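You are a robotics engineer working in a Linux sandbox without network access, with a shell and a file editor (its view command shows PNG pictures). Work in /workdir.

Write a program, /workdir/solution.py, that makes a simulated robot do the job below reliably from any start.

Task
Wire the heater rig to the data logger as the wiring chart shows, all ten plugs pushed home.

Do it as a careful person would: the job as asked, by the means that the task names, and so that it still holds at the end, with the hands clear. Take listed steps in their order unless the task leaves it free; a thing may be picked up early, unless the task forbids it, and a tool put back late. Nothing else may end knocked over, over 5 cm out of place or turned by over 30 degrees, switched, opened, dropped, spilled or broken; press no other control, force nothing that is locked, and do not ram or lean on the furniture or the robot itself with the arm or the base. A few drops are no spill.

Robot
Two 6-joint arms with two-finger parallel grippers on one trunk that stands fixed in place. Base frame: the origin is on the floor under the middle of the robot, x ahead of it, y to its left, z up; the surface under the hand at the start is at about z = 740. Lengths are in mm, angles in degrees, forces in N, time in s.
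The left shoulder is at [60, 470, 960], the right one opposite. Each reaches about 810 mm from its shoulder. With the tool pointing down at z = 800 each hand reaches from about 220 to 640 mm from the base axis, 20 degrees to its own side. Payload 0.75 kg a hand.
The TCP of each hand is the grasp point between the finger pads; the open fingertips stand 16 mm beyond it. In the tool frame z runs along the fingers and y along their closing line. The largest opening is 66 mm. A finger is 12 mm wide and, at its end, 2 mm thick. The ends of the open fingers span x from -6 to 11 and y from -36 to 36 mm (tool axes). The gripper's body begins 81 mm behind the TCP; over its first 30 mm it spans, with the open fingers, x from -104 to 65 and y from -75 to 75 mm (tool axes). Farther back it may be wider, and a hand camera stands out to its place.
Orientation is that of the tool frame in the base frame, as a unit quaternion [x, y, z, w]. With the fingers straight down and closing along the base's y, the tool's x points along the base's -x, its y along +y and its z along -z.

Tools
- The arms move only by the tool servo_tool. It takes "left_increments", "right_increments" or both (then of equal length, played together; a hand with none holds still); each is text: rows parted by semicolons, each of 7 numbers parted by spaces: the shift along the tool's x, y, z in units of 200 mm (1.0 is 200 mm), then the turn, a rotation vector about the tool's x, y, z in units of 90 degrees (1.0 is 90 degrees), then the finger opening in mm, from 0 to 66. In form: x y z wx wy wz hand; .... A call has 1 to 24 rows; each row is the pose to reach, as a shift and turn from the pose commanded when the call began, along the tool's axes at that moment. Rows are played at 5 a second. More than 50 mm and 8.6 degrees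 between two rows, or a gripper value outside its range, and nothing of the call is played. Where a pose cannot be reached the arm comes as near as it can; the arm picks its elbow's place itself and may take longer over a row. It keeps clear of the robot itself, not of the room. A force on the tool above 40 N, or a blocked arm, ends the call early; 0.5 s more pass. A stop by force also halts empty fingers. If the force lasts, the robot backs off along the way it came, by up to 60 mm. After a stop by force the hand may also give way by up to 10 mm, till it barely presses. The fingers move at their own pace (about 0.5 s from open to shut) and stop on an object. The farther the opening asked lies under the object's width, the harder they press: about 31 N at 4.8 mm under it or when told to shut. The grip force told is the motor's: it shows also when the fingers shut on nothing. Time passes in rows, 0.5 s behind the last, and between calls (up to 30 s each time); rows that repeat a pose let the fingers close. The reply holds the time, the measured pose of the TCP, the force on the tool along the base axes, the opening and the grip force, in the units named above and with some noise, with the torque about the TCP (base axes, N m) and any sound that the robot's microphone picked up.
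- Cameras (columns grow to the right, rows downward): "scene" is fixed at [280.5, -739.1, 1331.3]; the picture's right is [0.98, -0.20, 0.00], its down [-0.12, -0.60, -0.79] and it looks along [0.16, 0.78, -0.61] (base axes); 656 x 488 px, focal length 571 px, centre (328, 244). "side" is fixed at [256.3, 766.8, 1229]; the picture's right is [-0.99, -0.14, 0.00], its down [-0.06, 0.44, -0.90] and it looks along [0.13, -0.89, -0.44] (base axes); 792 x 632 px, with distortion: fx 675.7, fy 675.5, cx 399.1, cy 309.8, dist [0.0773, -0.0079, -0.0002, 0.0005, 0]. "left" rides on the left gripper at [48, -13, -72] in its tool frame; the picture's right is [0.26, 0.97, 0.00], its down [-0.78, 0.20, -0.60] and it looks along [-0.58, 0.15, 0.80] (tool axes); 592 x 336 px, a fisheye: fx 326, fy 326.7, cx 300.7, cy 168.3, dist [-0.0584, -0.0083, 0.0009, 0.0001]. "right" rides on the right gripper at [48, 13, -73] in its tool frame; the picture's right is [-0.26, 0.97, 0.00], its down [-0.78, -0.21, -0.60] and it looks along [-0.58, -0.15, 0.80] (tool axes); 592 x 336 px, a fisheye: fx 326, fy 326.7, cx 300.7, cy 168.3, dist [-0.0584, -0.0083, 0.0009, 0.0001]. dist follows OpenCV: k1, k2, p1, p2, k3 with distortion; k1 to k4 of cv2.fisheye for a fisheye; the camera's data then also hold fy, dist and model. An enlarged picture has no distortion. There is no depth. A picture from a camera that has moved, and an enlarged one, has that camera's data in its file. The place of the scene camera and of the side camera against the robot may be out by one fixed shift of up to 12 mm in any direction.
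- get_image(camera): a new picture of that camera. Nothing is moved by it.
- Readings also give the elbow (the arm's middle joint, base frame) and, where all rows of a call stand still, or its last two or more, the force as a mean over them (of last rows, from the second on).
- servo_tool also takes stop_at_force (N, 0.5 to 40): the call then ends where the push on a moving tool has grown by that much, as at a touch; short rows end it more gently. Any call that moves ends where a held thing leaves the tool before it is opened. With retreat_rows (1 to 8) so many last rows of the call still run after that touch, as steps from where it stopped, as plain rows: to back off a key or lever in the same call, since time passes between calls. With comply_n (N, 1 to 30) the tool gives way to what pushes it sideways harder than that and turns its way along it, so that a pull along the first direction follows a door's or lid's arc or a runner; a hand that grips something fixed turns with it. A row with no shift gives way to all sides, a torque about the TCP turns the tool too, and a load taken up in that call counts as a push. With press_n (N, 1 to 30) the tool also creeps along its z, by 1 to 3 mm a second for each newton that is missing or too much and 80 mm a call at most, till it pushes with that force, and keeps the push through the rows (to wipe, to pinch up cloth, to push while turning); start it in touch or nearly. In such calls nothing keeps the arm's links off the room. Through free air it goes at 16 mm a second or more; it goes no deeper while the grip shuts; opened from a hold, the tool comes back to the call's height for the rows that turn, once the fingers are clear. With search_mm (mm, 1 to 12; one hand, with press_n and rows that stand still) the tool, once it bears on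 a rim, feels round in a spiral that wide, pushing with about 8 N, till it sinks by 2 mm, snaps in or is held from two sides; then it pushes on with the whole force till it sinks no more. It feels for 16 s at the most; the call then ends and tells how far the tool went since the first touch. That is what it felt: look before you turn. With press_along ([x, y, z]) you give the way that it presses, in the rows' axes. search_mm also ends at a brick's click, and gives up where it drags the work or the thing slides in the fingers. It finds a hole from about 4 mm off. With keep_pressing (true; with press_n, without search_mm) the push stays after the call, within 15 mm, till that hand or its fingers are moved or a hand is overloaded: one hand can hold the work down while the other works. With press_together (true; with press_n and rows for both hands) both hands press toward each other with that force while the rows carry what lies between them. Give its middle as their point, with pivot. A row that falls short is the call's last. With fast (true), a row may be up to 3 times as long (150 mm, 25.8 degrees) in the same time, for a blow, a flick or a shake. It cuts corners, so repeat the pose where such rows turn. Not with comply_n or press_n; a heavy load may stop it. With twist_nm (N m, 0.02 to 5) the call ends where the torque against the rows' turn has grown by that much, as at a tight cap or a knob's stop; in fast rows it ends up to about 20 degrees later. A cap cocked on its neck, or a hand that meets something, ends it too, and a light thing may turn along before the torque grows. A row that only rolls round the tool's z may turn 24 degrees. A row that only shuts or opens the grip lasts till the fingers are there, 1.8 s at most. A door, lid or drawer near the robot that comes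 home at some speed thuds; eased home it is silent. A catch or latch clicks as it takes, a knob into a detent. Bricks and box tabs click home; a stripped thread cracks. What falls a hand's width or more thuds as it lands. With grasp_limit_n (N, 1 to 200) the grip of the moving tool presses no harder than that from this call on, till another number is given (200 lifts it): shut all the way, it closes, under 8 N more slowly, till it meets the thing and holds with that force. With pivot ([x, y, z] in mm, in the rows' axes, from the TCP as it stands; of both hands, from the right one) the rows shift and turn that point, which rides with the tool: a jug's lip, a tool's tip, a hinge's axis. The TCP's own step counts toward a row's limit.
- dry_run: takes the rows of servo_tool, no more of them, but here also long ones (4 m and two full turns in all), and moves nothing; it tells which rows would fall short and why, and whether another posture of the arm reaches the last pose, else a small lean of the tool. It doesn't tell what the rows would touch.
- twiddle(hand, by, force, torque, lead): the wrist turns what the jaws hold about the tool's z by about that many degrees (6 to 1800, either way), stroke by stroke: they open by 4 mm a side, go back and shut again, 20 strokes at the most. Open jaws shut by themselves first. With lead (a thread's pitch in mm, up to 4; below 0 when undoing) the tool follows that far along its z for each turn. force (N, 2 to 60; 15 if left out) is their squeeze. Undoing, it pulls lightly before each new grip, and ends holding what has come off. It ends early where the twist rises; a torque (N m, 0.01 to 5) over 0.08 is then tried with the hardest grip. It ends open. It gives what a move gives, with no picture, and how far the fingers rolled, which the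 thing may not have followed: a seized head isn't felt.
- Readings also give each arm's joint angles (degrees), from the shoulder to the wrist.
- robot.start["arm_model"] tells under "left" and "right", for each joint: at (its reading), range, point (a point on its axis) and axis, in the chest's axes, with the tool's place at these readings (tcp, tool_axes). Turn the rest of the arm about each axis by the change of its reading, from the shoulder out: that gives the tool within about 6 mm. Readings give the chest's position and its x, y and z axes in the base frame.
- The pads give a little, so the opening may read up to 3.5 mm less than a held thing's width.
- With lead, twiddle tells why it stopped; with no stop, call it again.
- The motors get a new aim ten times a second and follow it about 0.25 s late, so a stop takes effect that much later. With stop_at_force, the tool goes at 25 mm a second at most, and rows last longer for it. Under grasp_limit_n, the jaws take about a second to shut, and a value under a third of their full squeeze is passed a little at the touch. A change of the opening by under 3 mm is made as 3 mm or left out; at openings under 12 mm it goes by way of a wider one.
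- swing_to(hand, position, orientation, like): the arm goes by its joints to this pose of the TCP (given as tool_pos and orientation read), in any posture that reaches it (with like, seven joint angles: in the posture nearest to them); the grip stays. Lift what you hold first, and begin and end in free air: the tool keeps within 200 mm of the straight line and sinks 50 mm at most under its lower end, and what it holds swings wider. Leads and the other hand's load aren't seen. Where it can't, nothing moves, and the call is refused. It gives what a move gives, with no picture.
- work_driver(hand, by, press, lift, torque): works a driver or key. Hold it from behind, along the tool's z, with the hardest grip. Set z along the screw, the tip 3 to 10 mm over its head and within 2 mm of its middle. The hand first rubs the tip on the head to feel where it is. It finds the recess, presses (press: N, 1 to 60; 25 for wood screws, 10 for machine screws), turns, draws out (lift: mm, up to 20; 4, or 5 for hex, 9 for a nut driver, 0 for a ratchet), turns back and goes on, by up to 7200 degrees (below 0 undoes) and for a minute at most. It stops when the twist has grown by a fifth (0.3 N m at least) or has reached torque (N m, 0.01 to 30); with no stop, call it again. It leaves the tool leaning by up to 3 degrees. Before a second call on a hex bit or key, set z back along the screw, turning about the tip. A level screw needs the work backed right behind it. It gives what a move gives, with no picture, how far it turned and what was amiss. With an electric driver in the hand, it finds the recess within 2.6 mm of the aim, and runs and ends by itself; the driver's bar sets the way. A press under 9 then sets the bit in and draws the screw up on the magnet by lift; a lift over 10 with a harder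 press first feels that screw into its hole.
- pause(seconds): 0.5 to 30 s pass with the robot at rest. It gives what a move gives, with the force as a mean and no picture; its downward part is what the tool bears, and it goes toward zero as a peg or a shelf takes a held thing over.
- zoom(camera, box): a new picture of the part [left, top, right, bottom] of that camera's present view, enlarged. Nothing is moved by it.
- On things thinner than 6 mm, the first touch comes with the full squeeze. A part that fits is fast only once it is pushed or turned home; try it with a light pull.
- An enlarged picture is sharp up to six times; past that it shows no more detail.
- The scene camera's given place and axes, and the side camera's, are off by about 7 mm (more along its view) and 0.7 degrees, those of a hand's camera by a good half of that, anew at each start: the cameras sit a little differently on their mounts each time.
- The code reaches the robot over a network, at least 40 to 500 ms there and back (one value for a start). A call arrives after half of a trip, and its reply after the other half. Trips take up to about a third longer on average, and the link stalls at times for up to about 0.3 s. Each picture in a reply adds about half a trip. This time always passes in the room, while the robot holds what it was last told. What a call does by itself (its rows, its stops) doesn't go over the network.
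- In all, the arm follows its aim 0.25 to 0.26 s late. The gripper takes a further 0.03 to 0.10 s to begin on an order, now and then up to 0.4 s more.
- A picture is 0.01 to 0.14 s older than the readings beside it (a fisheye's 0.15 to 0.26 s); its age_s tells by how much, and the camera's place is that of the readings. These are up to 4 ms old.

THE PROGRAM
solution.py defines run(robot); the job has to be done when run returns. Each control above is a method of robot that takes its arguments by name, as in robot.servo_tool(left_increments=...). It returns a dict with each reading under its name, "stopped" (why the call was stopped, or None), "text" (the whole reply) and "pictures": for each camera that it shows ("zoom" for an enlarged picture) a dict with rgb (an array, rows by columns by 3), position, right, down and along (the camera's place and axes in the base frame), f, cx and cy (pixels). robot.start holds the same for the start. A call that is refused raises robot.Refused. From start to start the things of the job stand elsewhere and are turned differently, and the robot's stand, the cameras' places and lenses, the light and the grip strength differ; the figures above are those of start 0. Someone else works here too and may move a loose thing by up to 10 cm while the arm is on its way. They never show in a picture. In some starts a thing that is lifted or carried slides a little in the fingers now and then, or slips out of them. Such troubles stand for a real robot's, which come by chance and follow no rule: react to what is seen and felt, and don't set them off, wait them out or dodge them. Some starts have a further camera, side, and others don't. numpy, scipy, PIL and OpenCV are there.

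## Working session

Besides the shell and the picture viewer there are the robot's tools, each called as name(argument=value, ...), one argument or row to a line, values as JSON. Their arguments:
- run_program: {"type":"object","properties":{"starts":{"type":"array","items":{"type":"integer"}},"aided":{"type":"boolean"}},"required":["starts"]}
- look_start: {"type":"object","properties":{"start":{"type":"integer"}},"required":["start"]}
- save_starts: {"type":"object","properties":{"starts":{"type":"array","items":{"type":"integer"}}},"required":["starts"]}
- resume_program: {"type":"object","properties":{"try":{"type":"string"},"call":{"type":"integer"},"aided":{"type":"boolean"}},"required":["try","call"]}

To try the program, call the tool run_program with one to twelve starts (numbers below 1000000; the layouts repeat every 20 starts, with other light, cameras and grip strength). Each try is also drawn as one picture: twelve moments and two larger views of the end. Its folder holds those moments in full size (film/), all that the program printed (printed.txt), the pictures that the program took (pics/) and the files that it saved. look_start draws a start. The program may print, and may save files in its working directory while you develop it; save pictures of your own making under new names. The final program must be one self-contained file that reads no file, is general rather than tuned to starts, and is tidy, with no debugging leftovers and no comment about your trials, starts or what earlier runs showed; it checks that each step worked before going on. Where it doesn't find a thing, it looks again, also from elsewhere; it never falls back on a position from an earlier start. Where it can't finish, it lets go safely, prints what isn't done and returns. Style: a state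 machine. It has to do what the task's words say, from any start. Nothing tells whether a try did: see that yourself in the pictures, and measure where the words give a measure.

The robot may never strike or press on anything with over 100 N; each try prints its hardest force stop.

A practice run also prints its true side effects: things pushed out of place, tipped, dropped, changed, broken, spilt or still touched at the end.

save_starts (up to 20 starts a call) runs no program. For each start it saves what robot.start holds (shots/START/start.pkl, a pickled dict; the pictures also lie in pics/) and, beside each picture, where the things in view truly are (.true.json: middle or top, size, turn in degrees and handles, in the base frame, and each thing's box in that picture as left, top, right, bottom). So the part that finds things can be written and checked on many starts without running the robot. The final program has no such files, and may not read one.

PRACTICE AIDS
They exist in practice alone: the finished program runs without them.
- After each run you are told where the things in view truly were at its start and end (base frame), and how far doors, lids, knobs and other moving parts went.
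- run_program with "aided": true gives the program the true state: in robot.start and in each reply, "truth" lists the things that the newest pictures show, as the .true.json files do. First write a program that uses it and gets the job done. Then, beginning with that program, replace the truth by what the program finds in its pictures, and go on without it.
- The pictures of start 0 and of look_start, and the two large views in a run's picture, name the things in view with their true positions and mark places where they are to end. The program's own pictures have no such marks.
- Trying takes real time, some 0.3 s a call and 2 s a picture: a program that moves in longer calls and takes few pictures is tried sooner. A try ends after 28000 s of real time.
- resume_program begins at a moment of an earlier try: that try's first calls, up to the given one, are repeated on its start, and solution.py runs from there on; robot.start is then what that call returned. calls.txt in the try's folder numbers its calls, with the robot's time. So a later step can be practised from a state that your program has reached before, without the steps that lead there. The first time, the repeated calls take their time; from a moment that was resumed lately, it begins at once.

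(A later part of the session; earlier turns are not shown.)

```bash
cd /workdir && cat src/a_geom.py src/b_edges.py src/c_plug.py
```

```text
import contextlib
import functools
import itertools

import cv2
import numpy as np
from scipy.optimize import least_squares, linear_sum_assignment
from scipy.spatial import ConvexHull
from scipy.spatial.transform import Rotation


# ---------------------------------------------------------------- geometry

def frame(pos=(0, 0, 0), yaw=0.0, pitch=0.0, roll=0.0):
    """A 4 x 4 pose from a position and yaw, pitch and roll in degrees."""
    T = np.eye(4)
    T[:3, :3] = Rotation.from_euler("ZYX", [yaw, pitch, roll], degrees=True).as_matrix()
    T[:3, 3] = pos
    return T


def shift(x=0.0, y=0.0, z=0.0):
    T = np.eye(4)
    T[:3, 3] = x, y, z
    return T


def twist(v):
    """A pose from a shift (mm) and a rotation vector (degrees)."""
    T = np.eye(4)
    T[:3, :3] = cv2.Rodrigues(np.radians(np.asarray(v[3:6], float)))[0]
    T[:3, 3] = v[:3]
    return T


def untwist(T):
    return np.r_[T[:3, 3], Rotation.from_matrix(T[:3, :3]).as_rotvec(degrees=True)]


def inv(T):
    U = np.eye(4)
    U[:3, :3] = T[:3, :3].T
    U[:3, 3] = -T[:3, :3].T @ T[:3, 3]
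    return U


def apply(T, points):
    return np.asarray(points, float) @ T[:3, :3].T + T[:3, 3]


def angles(T):
    """Yaw, pitch and roll of a pose, in degrees."""
    return Rotation.from_matrix(T[:3, :3]).as_euler("ZYX", degrees=True)


def wrap(angle):
    return (angle + 180.0) % 360.0 - 180.0


def norm(v):
    return np.linalg.norm(v, axis=-1)


def unit(v):
    return v / np.maximum(norm(v), 1e-9)[..., None]


# ---------------------------------------------------------------- pictures

YELLOW, RED, BLUE, DARK = range(4)
COLOURS = (YELLOW, RED, BLUE)


def colour_cues(rgb):
    """How yellow, red, blue and dark each pixel is; the first three ignore shading."""
    r, g, b = np.moveaxis(np.log(rgb + 20.0), -1, 0)
    return np.stack([np.clip(np.minimum(r, g + 0.15) - b, -0.2, 0.7), np.clip(r - np.maximum(g, b), -0.1, 0.75),
                     np.clip(b - np.maximum(g, r), 0.1, 0.65), -(r + g + b) / 3], -1)


class Picture:
    """A picture with its camera model; pose takes camera axes to the base frame."""

    def __init__(self, data):
        self.rgb = np.asarray(data["rgb"], np.float32)
        self.height, self.width = self.rgb.shape[:2]
        self.pose = np.eye(4)
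        axes = np.array([data["right"], data["down"], data["along"]], float).T
        self.pose[:3, :3] = Rotation.from_matrix(axes).as_matrix()
        self.pose[:3, 3] = data["position"]
        self.focal = np.array([data["f"], data.get("fy", data["f"])], float)
        self.centre = np.array([data["cx"], data["cy"]], float) - 0.5
        self.model = data.get("model")
        self.dist = np.asarray(data.get("dist", np.zeros(5)), float)
        self.cues = colour_cues(cv2.GaussianBlur(self.rgb, (0, 0), 0.8))

    def levels(self):
        """From what value of its cue on a pixel has a plug's colour; blue is judged against the bluish bench."""
        blue = self.cues[::4, ::4, BLUE]
        bench = blue[(blue > 0.105) & (blue < 0.34)]
        return {YELLOW: 0.3, RED: 0.35, BLUE: 0.18 + (np.median(bench) if bench.size > 0.1 * blue.size else 0.2)}

    @property
    def eye(self):
        return self.pose[:3, 3]

    def project(self, points):
        v = (np.asarray(points, float) - self.eye) @ self.pose[:3, :3]
        k = self.dist
        if self.model == "fisheye":
            r = np.maximum(norm(v[..., :2]), 1e-9)
            t = np.minimum(np.arctan2(r, v[..., 2]), 1.6)
            s = t * t
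            xy = v[..., :2] * (t * (1 + s * (k[0] + s * (k[1] + s * (k[2] + s * k[3])))) / r)[..., None]
        else:
            xy = v[..., :2] / np.maximum(v[..., 2:], 1e-3)
            s = np.minimum((xy ** 2).sum(-1), 1.5)
            xy = xy * (1 + s * (k[0] + s * k[1]))[..., None]
        return xy * self.focal + self.centre

    def rays(self, pixels):
        xy = (np.asarray(pixels, float) - self.centre) / self.focal
        r = np.maximum(norm(xy), 1e-9)
        k, t = self.dist, r
        for _ in range(8):
            s = t * t
            t = r / (1 + s * (k[0] + s * k[1]))
        if self.model != "fisheye":
            t = np.arctan(t)
        v = np.concatenate([xy * (np.sin(t) / r)[..., None], np.cos(t)[..., None]], -1)
        return v @ self.pose[:3, :3].T

    def on_plane(self, pixels, point, normal):
        rays = self.rays(pixels)
        return self.eye + rays * (((point - self.eye) @ normal) / (rays @ normal))[..., None]

    def inside(self, pixels, margin=2):
        u, v = pixels[..., 0], pixels[..., 1]
        return (u > margin) & (v > margin) & (u < self.width - 1 - margin) & (v < self.height - 1 - margin)


def sample(image, pixels):
    """The image's values at a two-dimensional array of pixel positions."""
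    pixels = pixels.astype(np.float32)
    return cv2.remap(image, pixels[..., 0], pixels[..., 1], cv2.INTER_LINEAR, borderMode=cv2.BORDER_REPLICATE)


# ---------------------------------------------------------------- fitting a model's edges to a picture

class Edges:
    """Points on a model's edges. The cue is higher on the side that inward points to (either side if it is 0)."""

    def __init__(self, points=(), tangents=(), inward=(), cue=0):
        self.points = np.reshape(points, (-1, 3))
        self.tangents = np.broadcast_to(np.reshape(tangents, (-1, 3)), self.points.shape)
        self.inward = np.broadcast_to(np.reshape(inward, (-1, 3)), self.points.shape)
        self.cue = np.broadcast_to(cue, len(self.points))

    @staticmethod
    def line(a, b, inward, cue, step=1.0, margin=0.4):
        a, b = np.asarray(a, float), np.asarray(b, float)
        length = norm(b - a)
        along = np.linspace(margin, length - margin, max(2, int(length / step)))
        return Edges(a + along[:, None] * unit(b - a), unit(b - a), inward, cue)

    @staticmethod
    def ring(centre, radius, cue, count=12):
        """A circle about the x axis whose inside has more of the cue."""
        turn = np.linspace(0, 2 * np.pi, count, endpoint=False)
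        out = np.c_[0 * turn, np.cos(turn), np.sin(turn)]
        return Edges(centre + radius * out, np.cross([1, 0, 0], out), -out, cue)

    @staticmethod
    def join(parts):
        fields = ("points", "tangents", "inward", "cue")
        return Edges(*(np.concatenate([getattr(part, name) for part in parts]) for name in fields))

    def __getitem__(self, keep):
        return Edges(self.points[keep], self.tangents[keep], self.inward[keep], self.cue[keep])

    def __len__(self):
        return len(self.points)


class Sighting:
    """Where the edges of a model, taken to be at some pose, are found in a picture."""

    def __init__(self, picture, pose, edges, reach_mm, hidden=None):
        pixels = picture.project(apply(pose, edges.points))
        keep = picture.inside(pixels, 4)
        if hidden is not None:
            keep[keep] = ~hidden[np.rint(pixels[keep, 1]).astype(int), np.rint(pixels[keep, 0]).astype(int)]
        edges, pixels = edges[keep], pixels[keep]
        self.picture, self.expected = picture, len(edges)
        self.edges, self.pixels, self.normals = edges, pixels, pixels
        self.scale = picture.focal[0] / norm(pose[:3, 3] - picture.eye)
        if not len(edges):
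            return
        along = unit(picture.project(apply(pose, edges.points + 0.1 * edges.tangents)) - pixels)
        normals = along[:, ::-1] * [1, -1]
        side = ((picture.project(apply(pose, edges.points + 0.1 * edges.inward)) - pixels) * normals).sum(1)
        normals = normals * np.where(side > 0, -1, 1)[:, None]
        reach = max(2.0, reach_mm * self.scale)
        offsets = np.arange(-np.ceil(reach) - 2, np.ceil(reach) + 2.1, 0.5)

        def profile(image, middle, steps):
            line = middle[:, None] + steps[None, :, None] * normals[:, None]
            return sum(sample(image, line + k * along[:, None]) for k in (-1.5, 0, 1.5)) / 3

        rows = np.arange(len(edges))
        cue = profile(picture.cues, pixels, offsets)[rows, :, edges.cue]
        drop = cue[:, :-6] - cue[:, 6:]
        unsigned = norm(edges.inward) == 0
        drop[unsigned] = np.abs(drop[unsigned])
        least = np.where(unsigned, 0.03, 0.07)[:, None]
        peak = (drop[:, 1:-1] >= drop[:, :-2]) & (drop[:, 1:-1] > drop[:, 2:]) & (drop[:, 1:-1] > least)
        offsets = offsets[4:-4]
        score = peak * np.sqrt(np.clip(drop[:, 1:-1], 0, 0.6)) * np.exp(-0.5 * (offsets / reach) ** 2)
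        pixels = pixels + offsets[score.argmax(1)][:, None] * normals
        colours = profile(picture.rgb, pixels, np.arange(-2.5, 2.6, 0.5))
        step = colours[:, :2].mean(1) - colours[:, -2:].mean(1)
        share = ((colours - colours[:, -2:].mean(1, keepdims=True)) * step[:, None]).sum(2)
        share = np.clip(share / np.maximum((step ** 2).sum(1), 1e-6)[:, None], 0, 1)
        pixels = pixels + ((share.mean(1) - 0.5) * 5.5)[:, None] * normals
        found = score.max(1) > 0
        self.edges, self.pixels, self.normals = edges[found], pixels[found], normals[found]

    def misfit(self, pose):
        """How far each point lies from its edge, in pixels."""
        return ((self.picture.project(apply(pose, self.edges.points)) - self.pixels) * self.normals).sum(1)

    def agreeing(self, pose):
        return int((np.abs(self.misfit(pose)) < max(0.7, 0.12 * self.scale)).sum())


def fit_pose(picture, start, edges_of, reaches, prior=None, spread=(20, 20, 20, 10, 10, 10), hidden=None):
    """Fits a pose by ever shorter searches for its edges; gives it with the share and count of points that agree."""
    pose, prior = start, start if prior is None else prior
    spread = np.asarray(spread, float)
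    for reach in reaches:
        seen = Sighting(picture, pose, edges_of(pose), reach, hidden)
        if len(seen.edges) < 8:
            return pose, 0.0, 0
        noise = max(0.4, 0.05 * seen.scale, 0.25 * reach * seen.scale)
        for _ in range(4):
            misfit = seen.misfit(pose)
            slope = np.array([seen.misfit(pose @ twist(0.01 * e)) - misfit for e in np.eye(6)]).T / 0.01
            weight = 0.25 / (noise ** 2 + misfit ** 2) * (np.abs(misfit) < 4 * noise)
            matrix = slope.T @ (slope * weight[:, None]) + np.diag(spread ** -2)
            pull = slope.T @ (misfit * weight) + untwist(inv(prior) @ pose) / spread ** 2
            pose = pose @ twist(-np.linalg.solve(matrix, pull))
    count = seen.agreeing(pose)
    return pose, count / seen.expected, count


def fill_hull(mask, pixels):
    hull = cv2.convexHull(np.clip(np.rint(pixels), -1e4, 1e4).astype(np.int32))
    cv2.fillConvexPoly(mask, hull, 1)


def cover(picture, bodies, margin=4):
    """The pixels that are hidden already or by these convex bodies, each given by its corners."""
    mask = np.zeros((picture.height, picture.width), np.uint8)
    for corners in bodies:
        if ((corners - picture.eye) @ picture.pose[:3, 2]).min() > 10:
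            fill_hull(mask, picture.project(corners))
    return picture.hidden | (cv2.dilate(mask, disc(margin)) > 0)


def disc(radius):
    return cv2.getStructuringElement(cv2.MORPH_ELLIPSE, (2 * radius + 1,) * 2)


def in_view(picture, points):
    """Whether each point lies within the picture and is not hidden."""
    pixels = picture.project(points)
    return picture.inside(pixels) & (sample(picture.hidden.astype(np.uint8), pixels[None])[0] == 0)


# ---------------------------------------------------------------- the plugs

class PlugShape:
    """A plug: a chamfered block behind x = 0 with pins along x, z to the side of the K, and a black boot behind."""

    def __init__(self, name, cue, length, width, height, chamfer, pin_length, pins, boot):
        self.name, self.cue, self.pins, self.pin_length = name, cue, pins, pin_length
        self.length, self.width, self.height, self.chamfer, self.boot = length, width, height, chamfer, boot
        self.pin_span = sum(abs(y) + radius for y, radius in (pins[0], pins[-1]))
        half = np.array([length, width, height]) / 2
        self.middle = np.array([-length / 2, 0, 0])
        self.corners = self.middle + np.array([np.array(signs) * (half - chamfer * (1 - axis))
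                                               for signs in itertools.product((-1, 1), repeat=3)
                                               for axis in np.eye(3)])
        planes = np.unique(np.round(ConvexHull(self.corners).equations, 5), axis=0)
        on_plane = np.abs(self.corners @ planes[:, :3].T + planes[:, 3]) < 1e-2
        self.sides = [(self.corners[i], self.corners[j], planes[on_plane[i] & on_plane[j]])
                      for i, j in itertools.combinations(range(len(self.corners)), 2)
                      if (on_plane[i] & on_plane[j]).sum() == 2]
        self.boot_points = np.concatenate([Edges.ring(np.array([-length, 0, 0]), boot[0], DARK).points,
                                           Edges.ring(np.array([-length - boot[2], 0, 0]), boot[1], DARK).points])

    def sideways(self):
        """The same plug when it lies on its side."""
        return PlugShape(self.name, self.cue, self.length, self.height, self.width, self.chamfer,
                         self.pin_length, ((0, self.pins[0][1]),), self.boot)

    def outline(self):
        """Points that enclose the body, the boot and the pins."""
        tips = [(self.pin_length, y + dy * radius, dz * radius)
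                for y, radius in self.pins for dy in (-1, 1) for dz in (-1, 1)]
        return np.concatenate([self.corners, self.boot_points, tips])

    def edges(self, eye, creases):
        """The edges seen from this point of the plug's frame: the outline, the boot and, if asked, the creases."""
        parts = []
        for a, b, planes in self.sides:
            facing = planes[:, :3] @ unit(eye - (a + b) / 2)
            if facing.max() > 0 > facing.min():
                parts.append(Edges.line(a, b, self.middle - (a + b) / 2, self.cue, 0.7))
            if creases and norm(b - a) > 5 and (facing.min() > 0.2 or facing.max() > 0 and a[0] + b[0] > -5):
                parts.append(Edges.line(a, b, np.zeros(3), DARK, 1.0, 0.8))
        body = Edges.join(parts)
        body = body[~self.behind_boot(eye, body.points)]
        wide, narrow, length = self.boot
        if eye[0] > -self.length:
            return body
        across = unit(np.cross([1, 0, 0], eye))
        foot = Edges.ring(np.array([-self.length, 0, 0]), wide, DARK, 24)
        parts = [body, foot[foot.inward @ unit(eye * [0, 1, 1]) < -0.1]]
        for side in (across, -across):
            parts.append(Edges.line([-self.length, 0, 0] + wide * side,
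                                    [-self.length - length, 0, 0] + narrow * side, -side, DARK, 1.0, 1.0))
        return Edges.join(parts)

    def behind_boot(self, eye, points):
        reach = np.linspace(0, 25, 26)[None, :, None]
        path = points[:, None] + reach * unit(eye - points)[:, None]
        back = -self.length - path[..., 0]
        radius = np.interp(back, [0, self.boot[2]], self.boot[:2]) + 0.5
        return ((back > 0) & (norm(path[..., 1:]) < radius)).any(1)

    def fit(self, picture, start, reaches=(3, 2, 1), **options):
        """The plug's pose from its outline, then sharpened by its creases."""
        def edges_of(creases):
            return lambda pose: self.edges(apply(inv(pose), picture.eye), creases)

        options.setdefault("prior", start)
        pose, share, count = fit_pose(picture, start, edges_of(False), reaches + (0.6,), **options)
        if share > 0.3:
            pose = fit_pose(picture, pose, edges_of(True), (0.5, 0.3, 0.3), **options)[0]
            seen = Sighting(picture, pose, edges_of(False)(pose), 0.4, options.get("hidden"))
            share = seen.agreeing(pose) / max(seen.expected, 1)
        return pose, share


THERMOCOUPLE = PlugShape("yellow", YELLOW, 34, 25, 13, 1.5, 13, ((5.55, 2.0), (-5.55, 2.4)), (4.05, 2.75, 10))
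HEATER = PlugShape("red", RED, 34, 14, 13, 2.0, 10, ((0, 2.75),), (4.05, 2.75, 10))
FAN = PlugShape("blue", BLUE, 34, 14, 13, 2.0, 14, ((0, 1.75),), (4.05, 2.75, 10))
SHAPES = (THERMOCOUPLE, HEATER, FAN)
```

```bash
cd /workdir && cat src/d_face.py src/e_kin.py src/f_fingers.py src/g_find.py
```

```text
# ---------------------------------------------------------------- the socket panels

TABLE_Z = 740.0
UP = np.array([0.0, 0.0, 1.0])
SOCKET_PITCH = 45.0
SOCKET_HEIGHT = 36.0
PATCH_HALF_HEIGHT = 9.0
PATCH_THICKNESS = 0.3


def blobs(picture, cue, least_area):
    """The middles of the patches of one colour, largest first."""
    mask = (picture.cues[..., cue] > picture.levels[cue]).astype(np.uint8)
    outlines = cv2.findContours(mask, cv2.RETR_EXTERNAL, cv2.CHAIN_APPROX_SIMPLE)[0]
    found = []
    for outline in sorted(outlines, key=cv2.contourArea, reverse=True):
        area = cv2.contourArea(outline)
        if area > max(least_area, 0.8 * cv2.contourArea(cv2.convexHull(outline))):
            m = cv2.moments(outline)
            found.append(np.array([m["m10"], m["m01"]]) / m["m00"])
    return found


class Panel:
    """The front of a box: the origin is its middle socket, x goes into the box, y to the left, z up."""

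    def __init__(self, name, sockets, blocks):
        self.name, self.labels, self.shapes = name, list(sockets), list(sockets.values())
        self.blocks = np.array(blocks, float)
        self.pose = None
        self.lettering = {}
        patches, holes = [], []
        for index, shape in enumerate(self.shapes):
            middle = self.socket(index)[:3, 3]
            half = shape.width / 2 + (1.5 if shape is THERMOCOUPLE else 2.0)
            corners = middle + np.array([(-PATCH_THICKNESS, y * half, z * PATCH_HALF_HEIGHT)
                                         for y, z in ((-1, -1), (1, -1), (1, 1), (-1, 1))])
            patches += [Edges.line(a, b, (middle - (a + b) / 2) * [0, 1, 1], shape.cue)
                        for a, b in zip(corners, np.roll(corners, 1, 0))]
            holes += [Edges.ring(middle + [0, y, 0], radius + 0.55, DARK, 16) for y, radius in shape.pins]
        self.patches, self.holes = Edges.join(patches), Edges.join(holes)

    @staticmethod
    def socket(index):
        return shift(y=SOCKET_PITCH * (2 - index))

    def contrast(self, picture, poses, hidden=None):
        """For each pose, how many points of the patches' borders have their colour inside and not outside."""
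        edges = self.patches[::2]
        values, seen = [], True
        for depth in (1.8, -1.8):
            pixels = picture.project(np.array([apply(T, edges.points + depth * unit(edges.inward)) for T in poses]))
            values.append(sample(picture.cues, pixels)[:, np.arange(len(edges)), edges.cue])
            seen = seen & picture.inside(pixels)
            if hidden is not None:
                seen = seen & (sample(hidden.astype(np.uint8), pixels) == 0)
        return (np.clip((values[0] - values[1]) / 0.2, 0, 1) * seen).sum(1)

    def find(self, picture, hidden=None):
        """The panel's pose from pairs of colour patches, with the share of all its borders that agree."""
        spots = {cue: blobs(picture, cue, 12)[:10] for cue in picture.levels}
        guesses = []
        for a, b in itertools.combinations(range(len(self.shapes)), 2):
            for pair in itertools.product(spots[self.shapes[a].cue], spots[self.shapes[b].cue]):
                rays = picture.rays(np.array(pair))
                if rays[:, 0].min() < 0.1 or np.array_equal(*pair):
                    continue
                rays = rays / rays[:, :1]
                across = rays[0] - rays[1]
                roll = np.degrees(np.arctan2(across[2], across[1]))
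                place = picture.eye + rays[0] * SOCKET_PITCH * (b - a) / norm(across)
                if abs(roll) < 15 and abs(place[2] - TABLE_Z - SOCKET_HEIGHT) < 50:
                    guesses.append(frame(place, roll=roll) @ inv(self.socket(a)))
        if not guesses:
            return None, 0.0
        fits = [fit_pose(picture, guesses[k], lambda _: self.patches, (5, 4, 3, 2, 1, 0.6, 0.5), hidden=hidden)
                for k in np.argsort(-self.contrast(picture, guesses, hidden))[:4]]
        pose, _, count = max(fits, key=lambda fit: fit[2])
        return pose, count / len(self.patches)

    def track(self, picture, start, reach, hidden=None, spread=(8, 8, 8, 2, 2, 2)):
        """The panel's pose near a known one, with the count of border and lettering points that agree."""
        steps = np.arange(-np.ceil(reach / 2), np.ceil(reach / 2) + 1) * 2
        guesses = [start @ shift(0, y, z) for y in steps for z in steps]
        nearness = np.array([np.hypot(y, z) for y in steps for z in steps]) * 0.1
        best = guesses[np.argmax(self.contrast(picture, guesses, hidden) - nearness)]
        options = dict(prior=start, spread=spread, hidden=hidden)
        marks = Edges.join([self.patches, self.holes])
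        pose = fit_pose(picture, best, lambda _: marks, (3, 2, 1.2), **options)[0]
        marks = Edges.join([marks] + list(self.lettering.values()))
        pose, _, count = fit_pose(picture, pose, lambda _: marks, (1.0, 0.6, 0.4, 0.3), **options)
        return pose, count

    def learn_lettering(self, picture, pose, hidden):
        """Keeps the outlines of the labels that this picture shows whole, as further edges to track."""
        for index in range(len(self.shapes)):
            middle = self.socket(index)[1, 3]
            y, z = np.meshgrid(middle + np.arange(-21, 21, 0.2), np.arange(15, 32, 0.2))
            grid = np.stack([0 * y, y, z], -1)
            pixels = picture.project(apply(pose, grid))
            if index in self.lettering or not picture.inside(pixels).all() or sample(hidden.astype(np.uint8), pixels).any():
                continue
            grey = cv2.GaussianBlur(sample(picture.rgb, pixels).mean(2), (0, 0), 1.0)
            slope_z, slope_y = np.gradient(grey)
            level = (np.percentile(grey, 4) + np.percentile(grey, 96)) / 2
            outlines = cv2.findContours((grey > level).astype(np.uint8), cv2.RETR_LIST, cv2.CHAIN_APPROX_NONE)[0]
            u, v = np.concatenate([outline[::9, 0] for outline in outlines]).T
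            slope = np.c_[0 * u, slope_y[v, u], slope_z[v, u]]
            keep = norm(slope) > 0.5 * np.percentile(norm(slope), 90)
            points = grid[v, u] + 0.2 * unit(slope) * ((level - grey[v, u]) / np.maximum(norm(slope), 1e-3))[:, None]
            self.lettering[index] = Edges(points, np.cross([1, 0, 0], unit(slope)), -unit(slope), DARK)[keep]


def make_panels():
    case = [((0, -120, -40), (110, 120, 46)), ((4, -130, -40), (110, 130, -32))]
    heat_sink = [((10, 35, 40), (90, 115, 100))]
    rig = Panel("heater rig", {"BASE": THERMOCOUPLE, "FIN": THERMOCOUPLE, "AIR": THERMOCOUPLE,
                               "HEATER": HEATER, "FAN": FAN}, case + heat_sink)
    logger = Panel("data logger", {"CH 1": THERMOCOUPLE, "CH 2": THERMOCOUPLE, "CH 3": THERMOCOUPLE,
                                   "TACHO": FAN, "24 V": HEATER}, case)
    return rig, logger


# ---------------------------------------------------------------- the arms

class Chain:
    """The kinematics of one arm, over its six joints that move."""

    def __init__(self, model, chest):
        self.used = [k for k, (low, high) in enumerate(model["range"]) if high > low]
        self.at = np.array(model["at"])[self.used]
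        self.low, self.high = np.array(model["range"])[self.used].T
        self.points = apply(chest, np.array(model["point"])[self.used])
        self.axes = unit(np.array(model["axis"])[self.used]) @ chest[:3, :3].T
        self.tool = np.eye(4)
        self.tool[:3, :3] = Rotation.from_matrix(np.array(model["tool_axes"]).T).as_matrix()
        self.tool[:3, 3] = model["tcp"]
        self.tool = chest @ self.tool

    def forward(self, joints):
        """The tool's pose, and its shift (mm) and turn (degrees) in base axes for a degree of each joint."""
        T, points, axes = np.eye(4), [], []
        for point, axis, turn in zip(self.points, self.axes, joints - self.at):
            points.append(apply(T, point))
            axes.append(T[:3, :3] @ axis)
            step = twist(np.r_[0, 0, 0, axis * turn])
            step[:3, 3] = point - step[:3, :3] @ point
            T = T @ step
        T = T @ self.tool
        return T, np.c_[np.radians(np.cross(axes, T[:3, 3] - points)), axes].T

    def solve(self, pose, joints):
        """The joint angles near the given ones that reach a pose, or None; the last joint may turn right round."""
        weight = np.array([1, 1, 1, 3, 3, 3.0])
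        for _ in range(40):
            T, jacobian = self.forward(joints)
            error = difference(pose, T) * weight
            if norm(error) < 0.01:
                return joints
            A = jacobian * weight[:, None]
            step = np.linalg.solve(A.T @ A + 0.01 * np.eye(6), A.T @ error)
            joints = joints + step * min(1.0, 20 / np.abs(step).max())
            joints = np.r_[np.clip(joints, self.low, self.high)[:-1], wrap(joints[-1])]
        return None


def difference(A, B):
    """The shift (mm) and turn (degrees), in base axes, that take pose B to pose A."""
    return np.r_[A[:3, 3] - B[:3, 3], np.degrees(cv2.Rodrigues(A[:3, :3] @ B[:3, :3].T)[0].ravel())]


def hand_pose(position, yaw, tilt):
    """The tool with its fingers down, their tips swung forward by tilt, facing this yaw."""
    return frame(position, yaw) @ frame(pitch=180 - tilt)


# ---------------------------------------------------------------- the fingers

FINGER_LENGTH = 16.0


def finger_lines(gap, side):
    """A fingertip's corners (far, near, outer) in the tool frame, and the ways its far and outer edges run back."""
    far, near = np.array([[-1.8, side * gap / 2, FINGER_LENGTH], [8.2, side * gap / 2, FINGER_LENGTH]])
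    return far, near, near + [0, side * 1.8, 0], np.array([-0.354, side * 0.098, -1]), np.array([0.192, side * 0.459, -1])


def finger_edges(gap):
    parts = []
    for side in (1, -1):
        far, near, outer, far_edge, outer_edge = finger_lines(gap, side)
        parts += [Edges.line(far, far + 38 * far_edge, [1, side, 0], DARK, 1.3, 2.0),
                  Edges.line(outer, outer + 23 * outer_edge, [-1, 0, 0], DARK, 1.0, 2.0),
                  Edges.line(near, far, [0, side, -0.3], DARK, 0.6, 0.8)]
    return Edges.join(parts)


def finger_mask(picture, tool, gap, margin=4):
    """The pixels that the fingers hide."""
    mask = np.zeros((picture.height, picture.width), np.uint8)
    for side in (1, -1):
        far, near, outer, far_edge, outer_edge = finger_lines(gap, side)
        for back in range(0, 80, 10):
            corners = [(far + k * far_edge, near + k * outer_edge * [1, 0, 1], outer + k * outer_edge)
                       for k in (back, back + 10)]
            fill_hull(mask, picture.project(apply(tool, np.concatenate(corners))))
    return cv2.dilate(mask, np.ones((2 * margin + 1,) * 2, np.uint8)) > 0


# ---------------------------------------------------------------- finding plugs

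UNSEEN = 0.2


def thick_spots(picture, shape):
    """The pixels at the middles of the patches of a plug's colour that are too thick to be cable."""
    x, y = np.meshgrid(np.arange(-260.0, 260), np.arange(-260.0, 260))
    middle = picture.on_plane(np.array([picture.width, picture.height]) / 2, np.array([0, 0, TABLE_Z]), UP)
    pixels = picture.project(np.stack([middle[0] + x, middle[1] + y, 0 * x + TABLE_Z + 10], -1))
    mask = (sample(picture.cues, pixels)[..., shape.cue] > picture.levels[shape.cue]) & picture.inside(pixels)
    mask = (mask & (sample(picture.hidden.astype(np.uint8), pixels) == 0)).astype(np.uint8)
    if shape is THERMOCOUPLE:
        mask = cv2.morphologyEx(mask, cv2.MORPH_CLOSE, disc(1))
    core = cv2.distanceTransform(mask, cv2.DIST_L2, 3)
    body = cv2.dilate((core > 4.4).astype(np.uint8), disc(4))
    ridge = cv2.GaussianBlur(body.astype(np.float32), (0, 0), 8)
    peaks = (ridge == cv2.dilate(ridge, disc(7))) & (ridge > 0.25)
    return pixels[peaks][np.argsort(-ridge[peaks])][:10]


def cue_at(picture, poses, points, cue):
    """A cue at some points of a frame; for several poses of that frame, one row for each."""
    poses = np.asarray(poses)
    places = np.asarray(points, float) @ np.swapaxes(poses[..., :3, :3], -1, -2) + poses[..., None, :3, 3]
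    return sample(picture.cues, picture.project(np.atleast_3d(places.T).T))[..., cue].reshape(places.shape[:-1])


def cue_grid(picture, poses, xs, ys, z, cue):
    """A cue on a level grid in a plug's frame, with x and y as the last two axes."""
    values = cue_at(picture, poses, [(x, y, z) for x in xs for y in ys], cue)
    return values.reshape(*values.shape[:-1], len(xs), len(ys))


def cable_colour(picture, shape, poses):
    behind = -shape.length - np.arange(12, 20, 2.5)
    return np.median(cue_grid(picture, poses, behind, np.arange(-4, 5, 2), 0, shape.cue).max(-1), -1)


def boot_contrast(picture, shape, poses):
    body = cue_grid(picture, poses, np.linspace(6 - shape.length, -6, 3), (-4, 4), shape.height / 2, DARK)
    boot = cue_grid(picture, poses, -shape.length - np.arange(1, 10, 1.5), (0,), 1, DARK)[..., 0]
    return np.sort(boot, -1)[..., -2:].mean(-1) - np.median(body, (-2, -1))


def signs_of_plug(picture, shape, pose):
    """How many of three signs show at this pose: the black boot, the cable behind it and the bright pins."""
    def darkness(ys, z):
        return cue_grid(picture, pose, np.linspace(0.45, 0.9, 4) * shape.pin_length, ys, z, DARK).min(1)

    pins = max(np.median(darkness((y - radius - 2.2, y + radius + 2.2), 0) - darkness(y + np.linspace(-radius, radius, 5), 1))
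               for y, radius in shape.pins)
    cable = cable_colour(picture, shape, pose)
    return sum((boot_contrast(picture, shape, pose) > 0.45, cable > picture.levels[shape.cue], pins > 0.1))


def likeness(picture, shape, poses):
    """A quick score for a plug at each pose: its colour within its outline, none around it, its boot and cable."""
    corners = shape.corners - shape.middle
    inner = cue_at(picture, poses, shape.middle + corners - 1.5 * np.sign(corners), shape.cue)
    outer = cue_at(picture, poses, shape.middle + corners + 3 * np.sign(corners) * [1, 1, 0], shape.cue)
    inner, outer, cable = (np.minimum(values, picture.levels[shape.cue] + 0.2)
                           for values in (inner, outer, cable_colour(picture, shape, poses)))
    return 4 * inner.mean(1) - 2 * outer.mean(1) + 0.5 * cable + 0.4 * np.clip(boot_contrast(picture, shape, poses), 0, 0.8)


def fits_from(picture, shape, guesses, count, reaches, spread):
    """Fits from the few most likely of many guesses, each with the share of its outline that agrees."""
    tried = []
    for k in np.argsort(-likeness(picture, shape, guesses))[:100]:
        corners = apply(guesses[k], shape.corners)
        if len(tried) < count and all(norm(corners - other).max() > 4 for other in tried):
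            tried.append(corners)
            yield shape.fit(picture, guesses[k], reaches, hidden=picture.hidden, spread=spread)


def best_fit(*search):
    return max(fits_from(*search), key=lambda fit: fit[1])


class Lying:
    """A plug that lies loose; its shape is that of its kind, or the sideways one."""

    def __init__(self, kind, shape, pose, rating=0.0):
        self.kind, self.shape, self.pose, self.rating = kind, shape, pose, rating

    @property
    def middle(self):
        return apply(self.pose, self.shape.middle)

    def top(self, rear, front):
        """Points on the plug's upper side between two places along it."""
        across = np.linspace(-1, 1, 9) * (self.shape.width / 2 - 1.5)
        return apply(self.pose, [(x, y, self.shape.height / 2) for x in np.arange(rear, front, 1.5) for y in across])

    def rim(self):
        """Points just outside the plug's sides and pins."""
        half, tips = self.shape.width / 2 + 3, self.shape.pin_length + 1
        sides = [(x, side * half, 3) for x in np.arange(-self.shape.length, tips) for side in (1, -1)]
        return apply(self.pose, sides + [(tips, y, 3) for y in np.arange(-half, half)])

    def shows_mark(self, picture, roll=0):
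        """Whether the K and the screw are on the side that such a roll would bring to the top."""
        top = self.pose @ frame(roll=-roll)
        dark = cue_grid(picture, top, np.arange(-30, -4, 0.5), np.arange(-8, 8, 0.5), self.kind.height / 2, DARK)
        return np.mean(dark > np.median(dark) + 0.4) > 0.008


def plug_at(picture, kind, pixel):
    """The plug that lies on the bench at this pixel, or None."""
    best = None
    for shape in (kind, kind.sideways) if kind is THERMOCOUPLE else (kind,):
        middle = picture.on_plane(pixel, np.array([0, 0, TABLE_Z + shape.height / 2 + 0.5]), UP)
        slides = np.array([shift(shape.length / 2 + x, y) for x in range(-9, 10, 3) for y in range(-6, 7, 2)])
        guesses = np.concatenate([frame(middle, yaw) @ slides for yaw in range(0, 360, 8)])
        for pose, share in fits_from(picture, shape, guesses, 4, (3, 2, 1), (4, 4, 2, 4, 2.5, 10)):
            signs = signs_of_plug(picture, shape, pose)
            shown = in_view(picture, apply(pose, np.concatenate([shape.outline, kind.outline]))).mean()
            rating = share * shown + 0.15 * signs - 0.08 * (shape is not kind)
            if shown > 0.85 and signs >= 2 and rating > (best.rating if best else 0.92):
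                best = Lying(kind, shape, pose, rating)
            if best and best.rating > 1.3:
                return best
    return best


def merged(plugs):
    """One of each set of sightings of the same plug, the best first."""
    kept = []
    for plug in sorted(plugs, key=lambda plug: -plug.rating):
        if all(norm((plug.middle - other.middle)[:2]) > 0.5 * plug.kind.width + 7 for other in kept):
            kept.append(plug)
    return kept


def find_plugs(picture, kind):
    """The plugs of one kind that a picture shows."""
    return merged(filter(None, (plug_at(picture, kind, pixel) for pixel in thick_spots(picture, kind))))


def plug_in_socket(picture, shape, socket):
    """The pose of a plug that sticks in this socket, with the share of its outline that agrees."""
    guesses = [socket @ frame([-out, 0, 0], roll=roll) for out in range(shape.pin_length)
               for roll in ((0,) if shape is THERMOCOUPLE else range(-40, 50, 10))]
    return best_fit(picture, shape, guesses, 3, (2, 1), (3, 0.3, 0.3, 4, 1.5, 1))


def plug_in_fingers(picture, shape, expected):
    """The pose of a held plug that may have slid and tipped between the pads, with the share that agrees."""
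    guesses = [expected @ frame([x - 20, 0, z], pitch=pitch, roll=roll) @ shift(20) for roll in (0, -12, 12)
               for x in range(-14, 15, 2) for z in range(-8, 9, 2) for pitch in range(-36, 37, 6)]
    return best_fit(picture, shape, guesses, 6, (3, 2, 1), (3, 0.5, 3, 4, 8, 1))


def clutter(picture, plug, weights=(1, 1, 1)):
    """A function that gives for points the weight of the colour of any cable or other plug there, or 0."""
    coloured = picture.cues[..., :DARK] > [picture.levels[cue] for cue in COLOURS]
    own = cover(picture, [apply(plug.pose, plug.shape.corners)], 2) & coloured[..., plug.kind.cue]
    image = np.where(picture.hidden, UNSEEN, (coloured * weights).max(-1) * ~own).astype(np.float32)

    def at(points):
        pixels = picture.project(np.reshape(points, (1, -1, 3)))
        return np.where(picture.inside(pixels), sample(image, pixels), UNSEEN)[0]

    return at


def cable_over(picture, plug, looped):
    """The points at which a cable lies on a plug, or one of the looped colours passes close by it."""
    top, rim = plug.top(2 - plug.shape.length, -1), plug.rim()
    on_top = top[clutter(picture, plug)(top) > 0.6]
    close_by = rim[clutter(picture, plug, [cue in looped for cue in COLOURS])(rim) > 0.6]
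    return np.concatenate([on_top, close_by]) if len(on_top) > 4 or len(close_by) > 2 else np.empty((0, 3))
```

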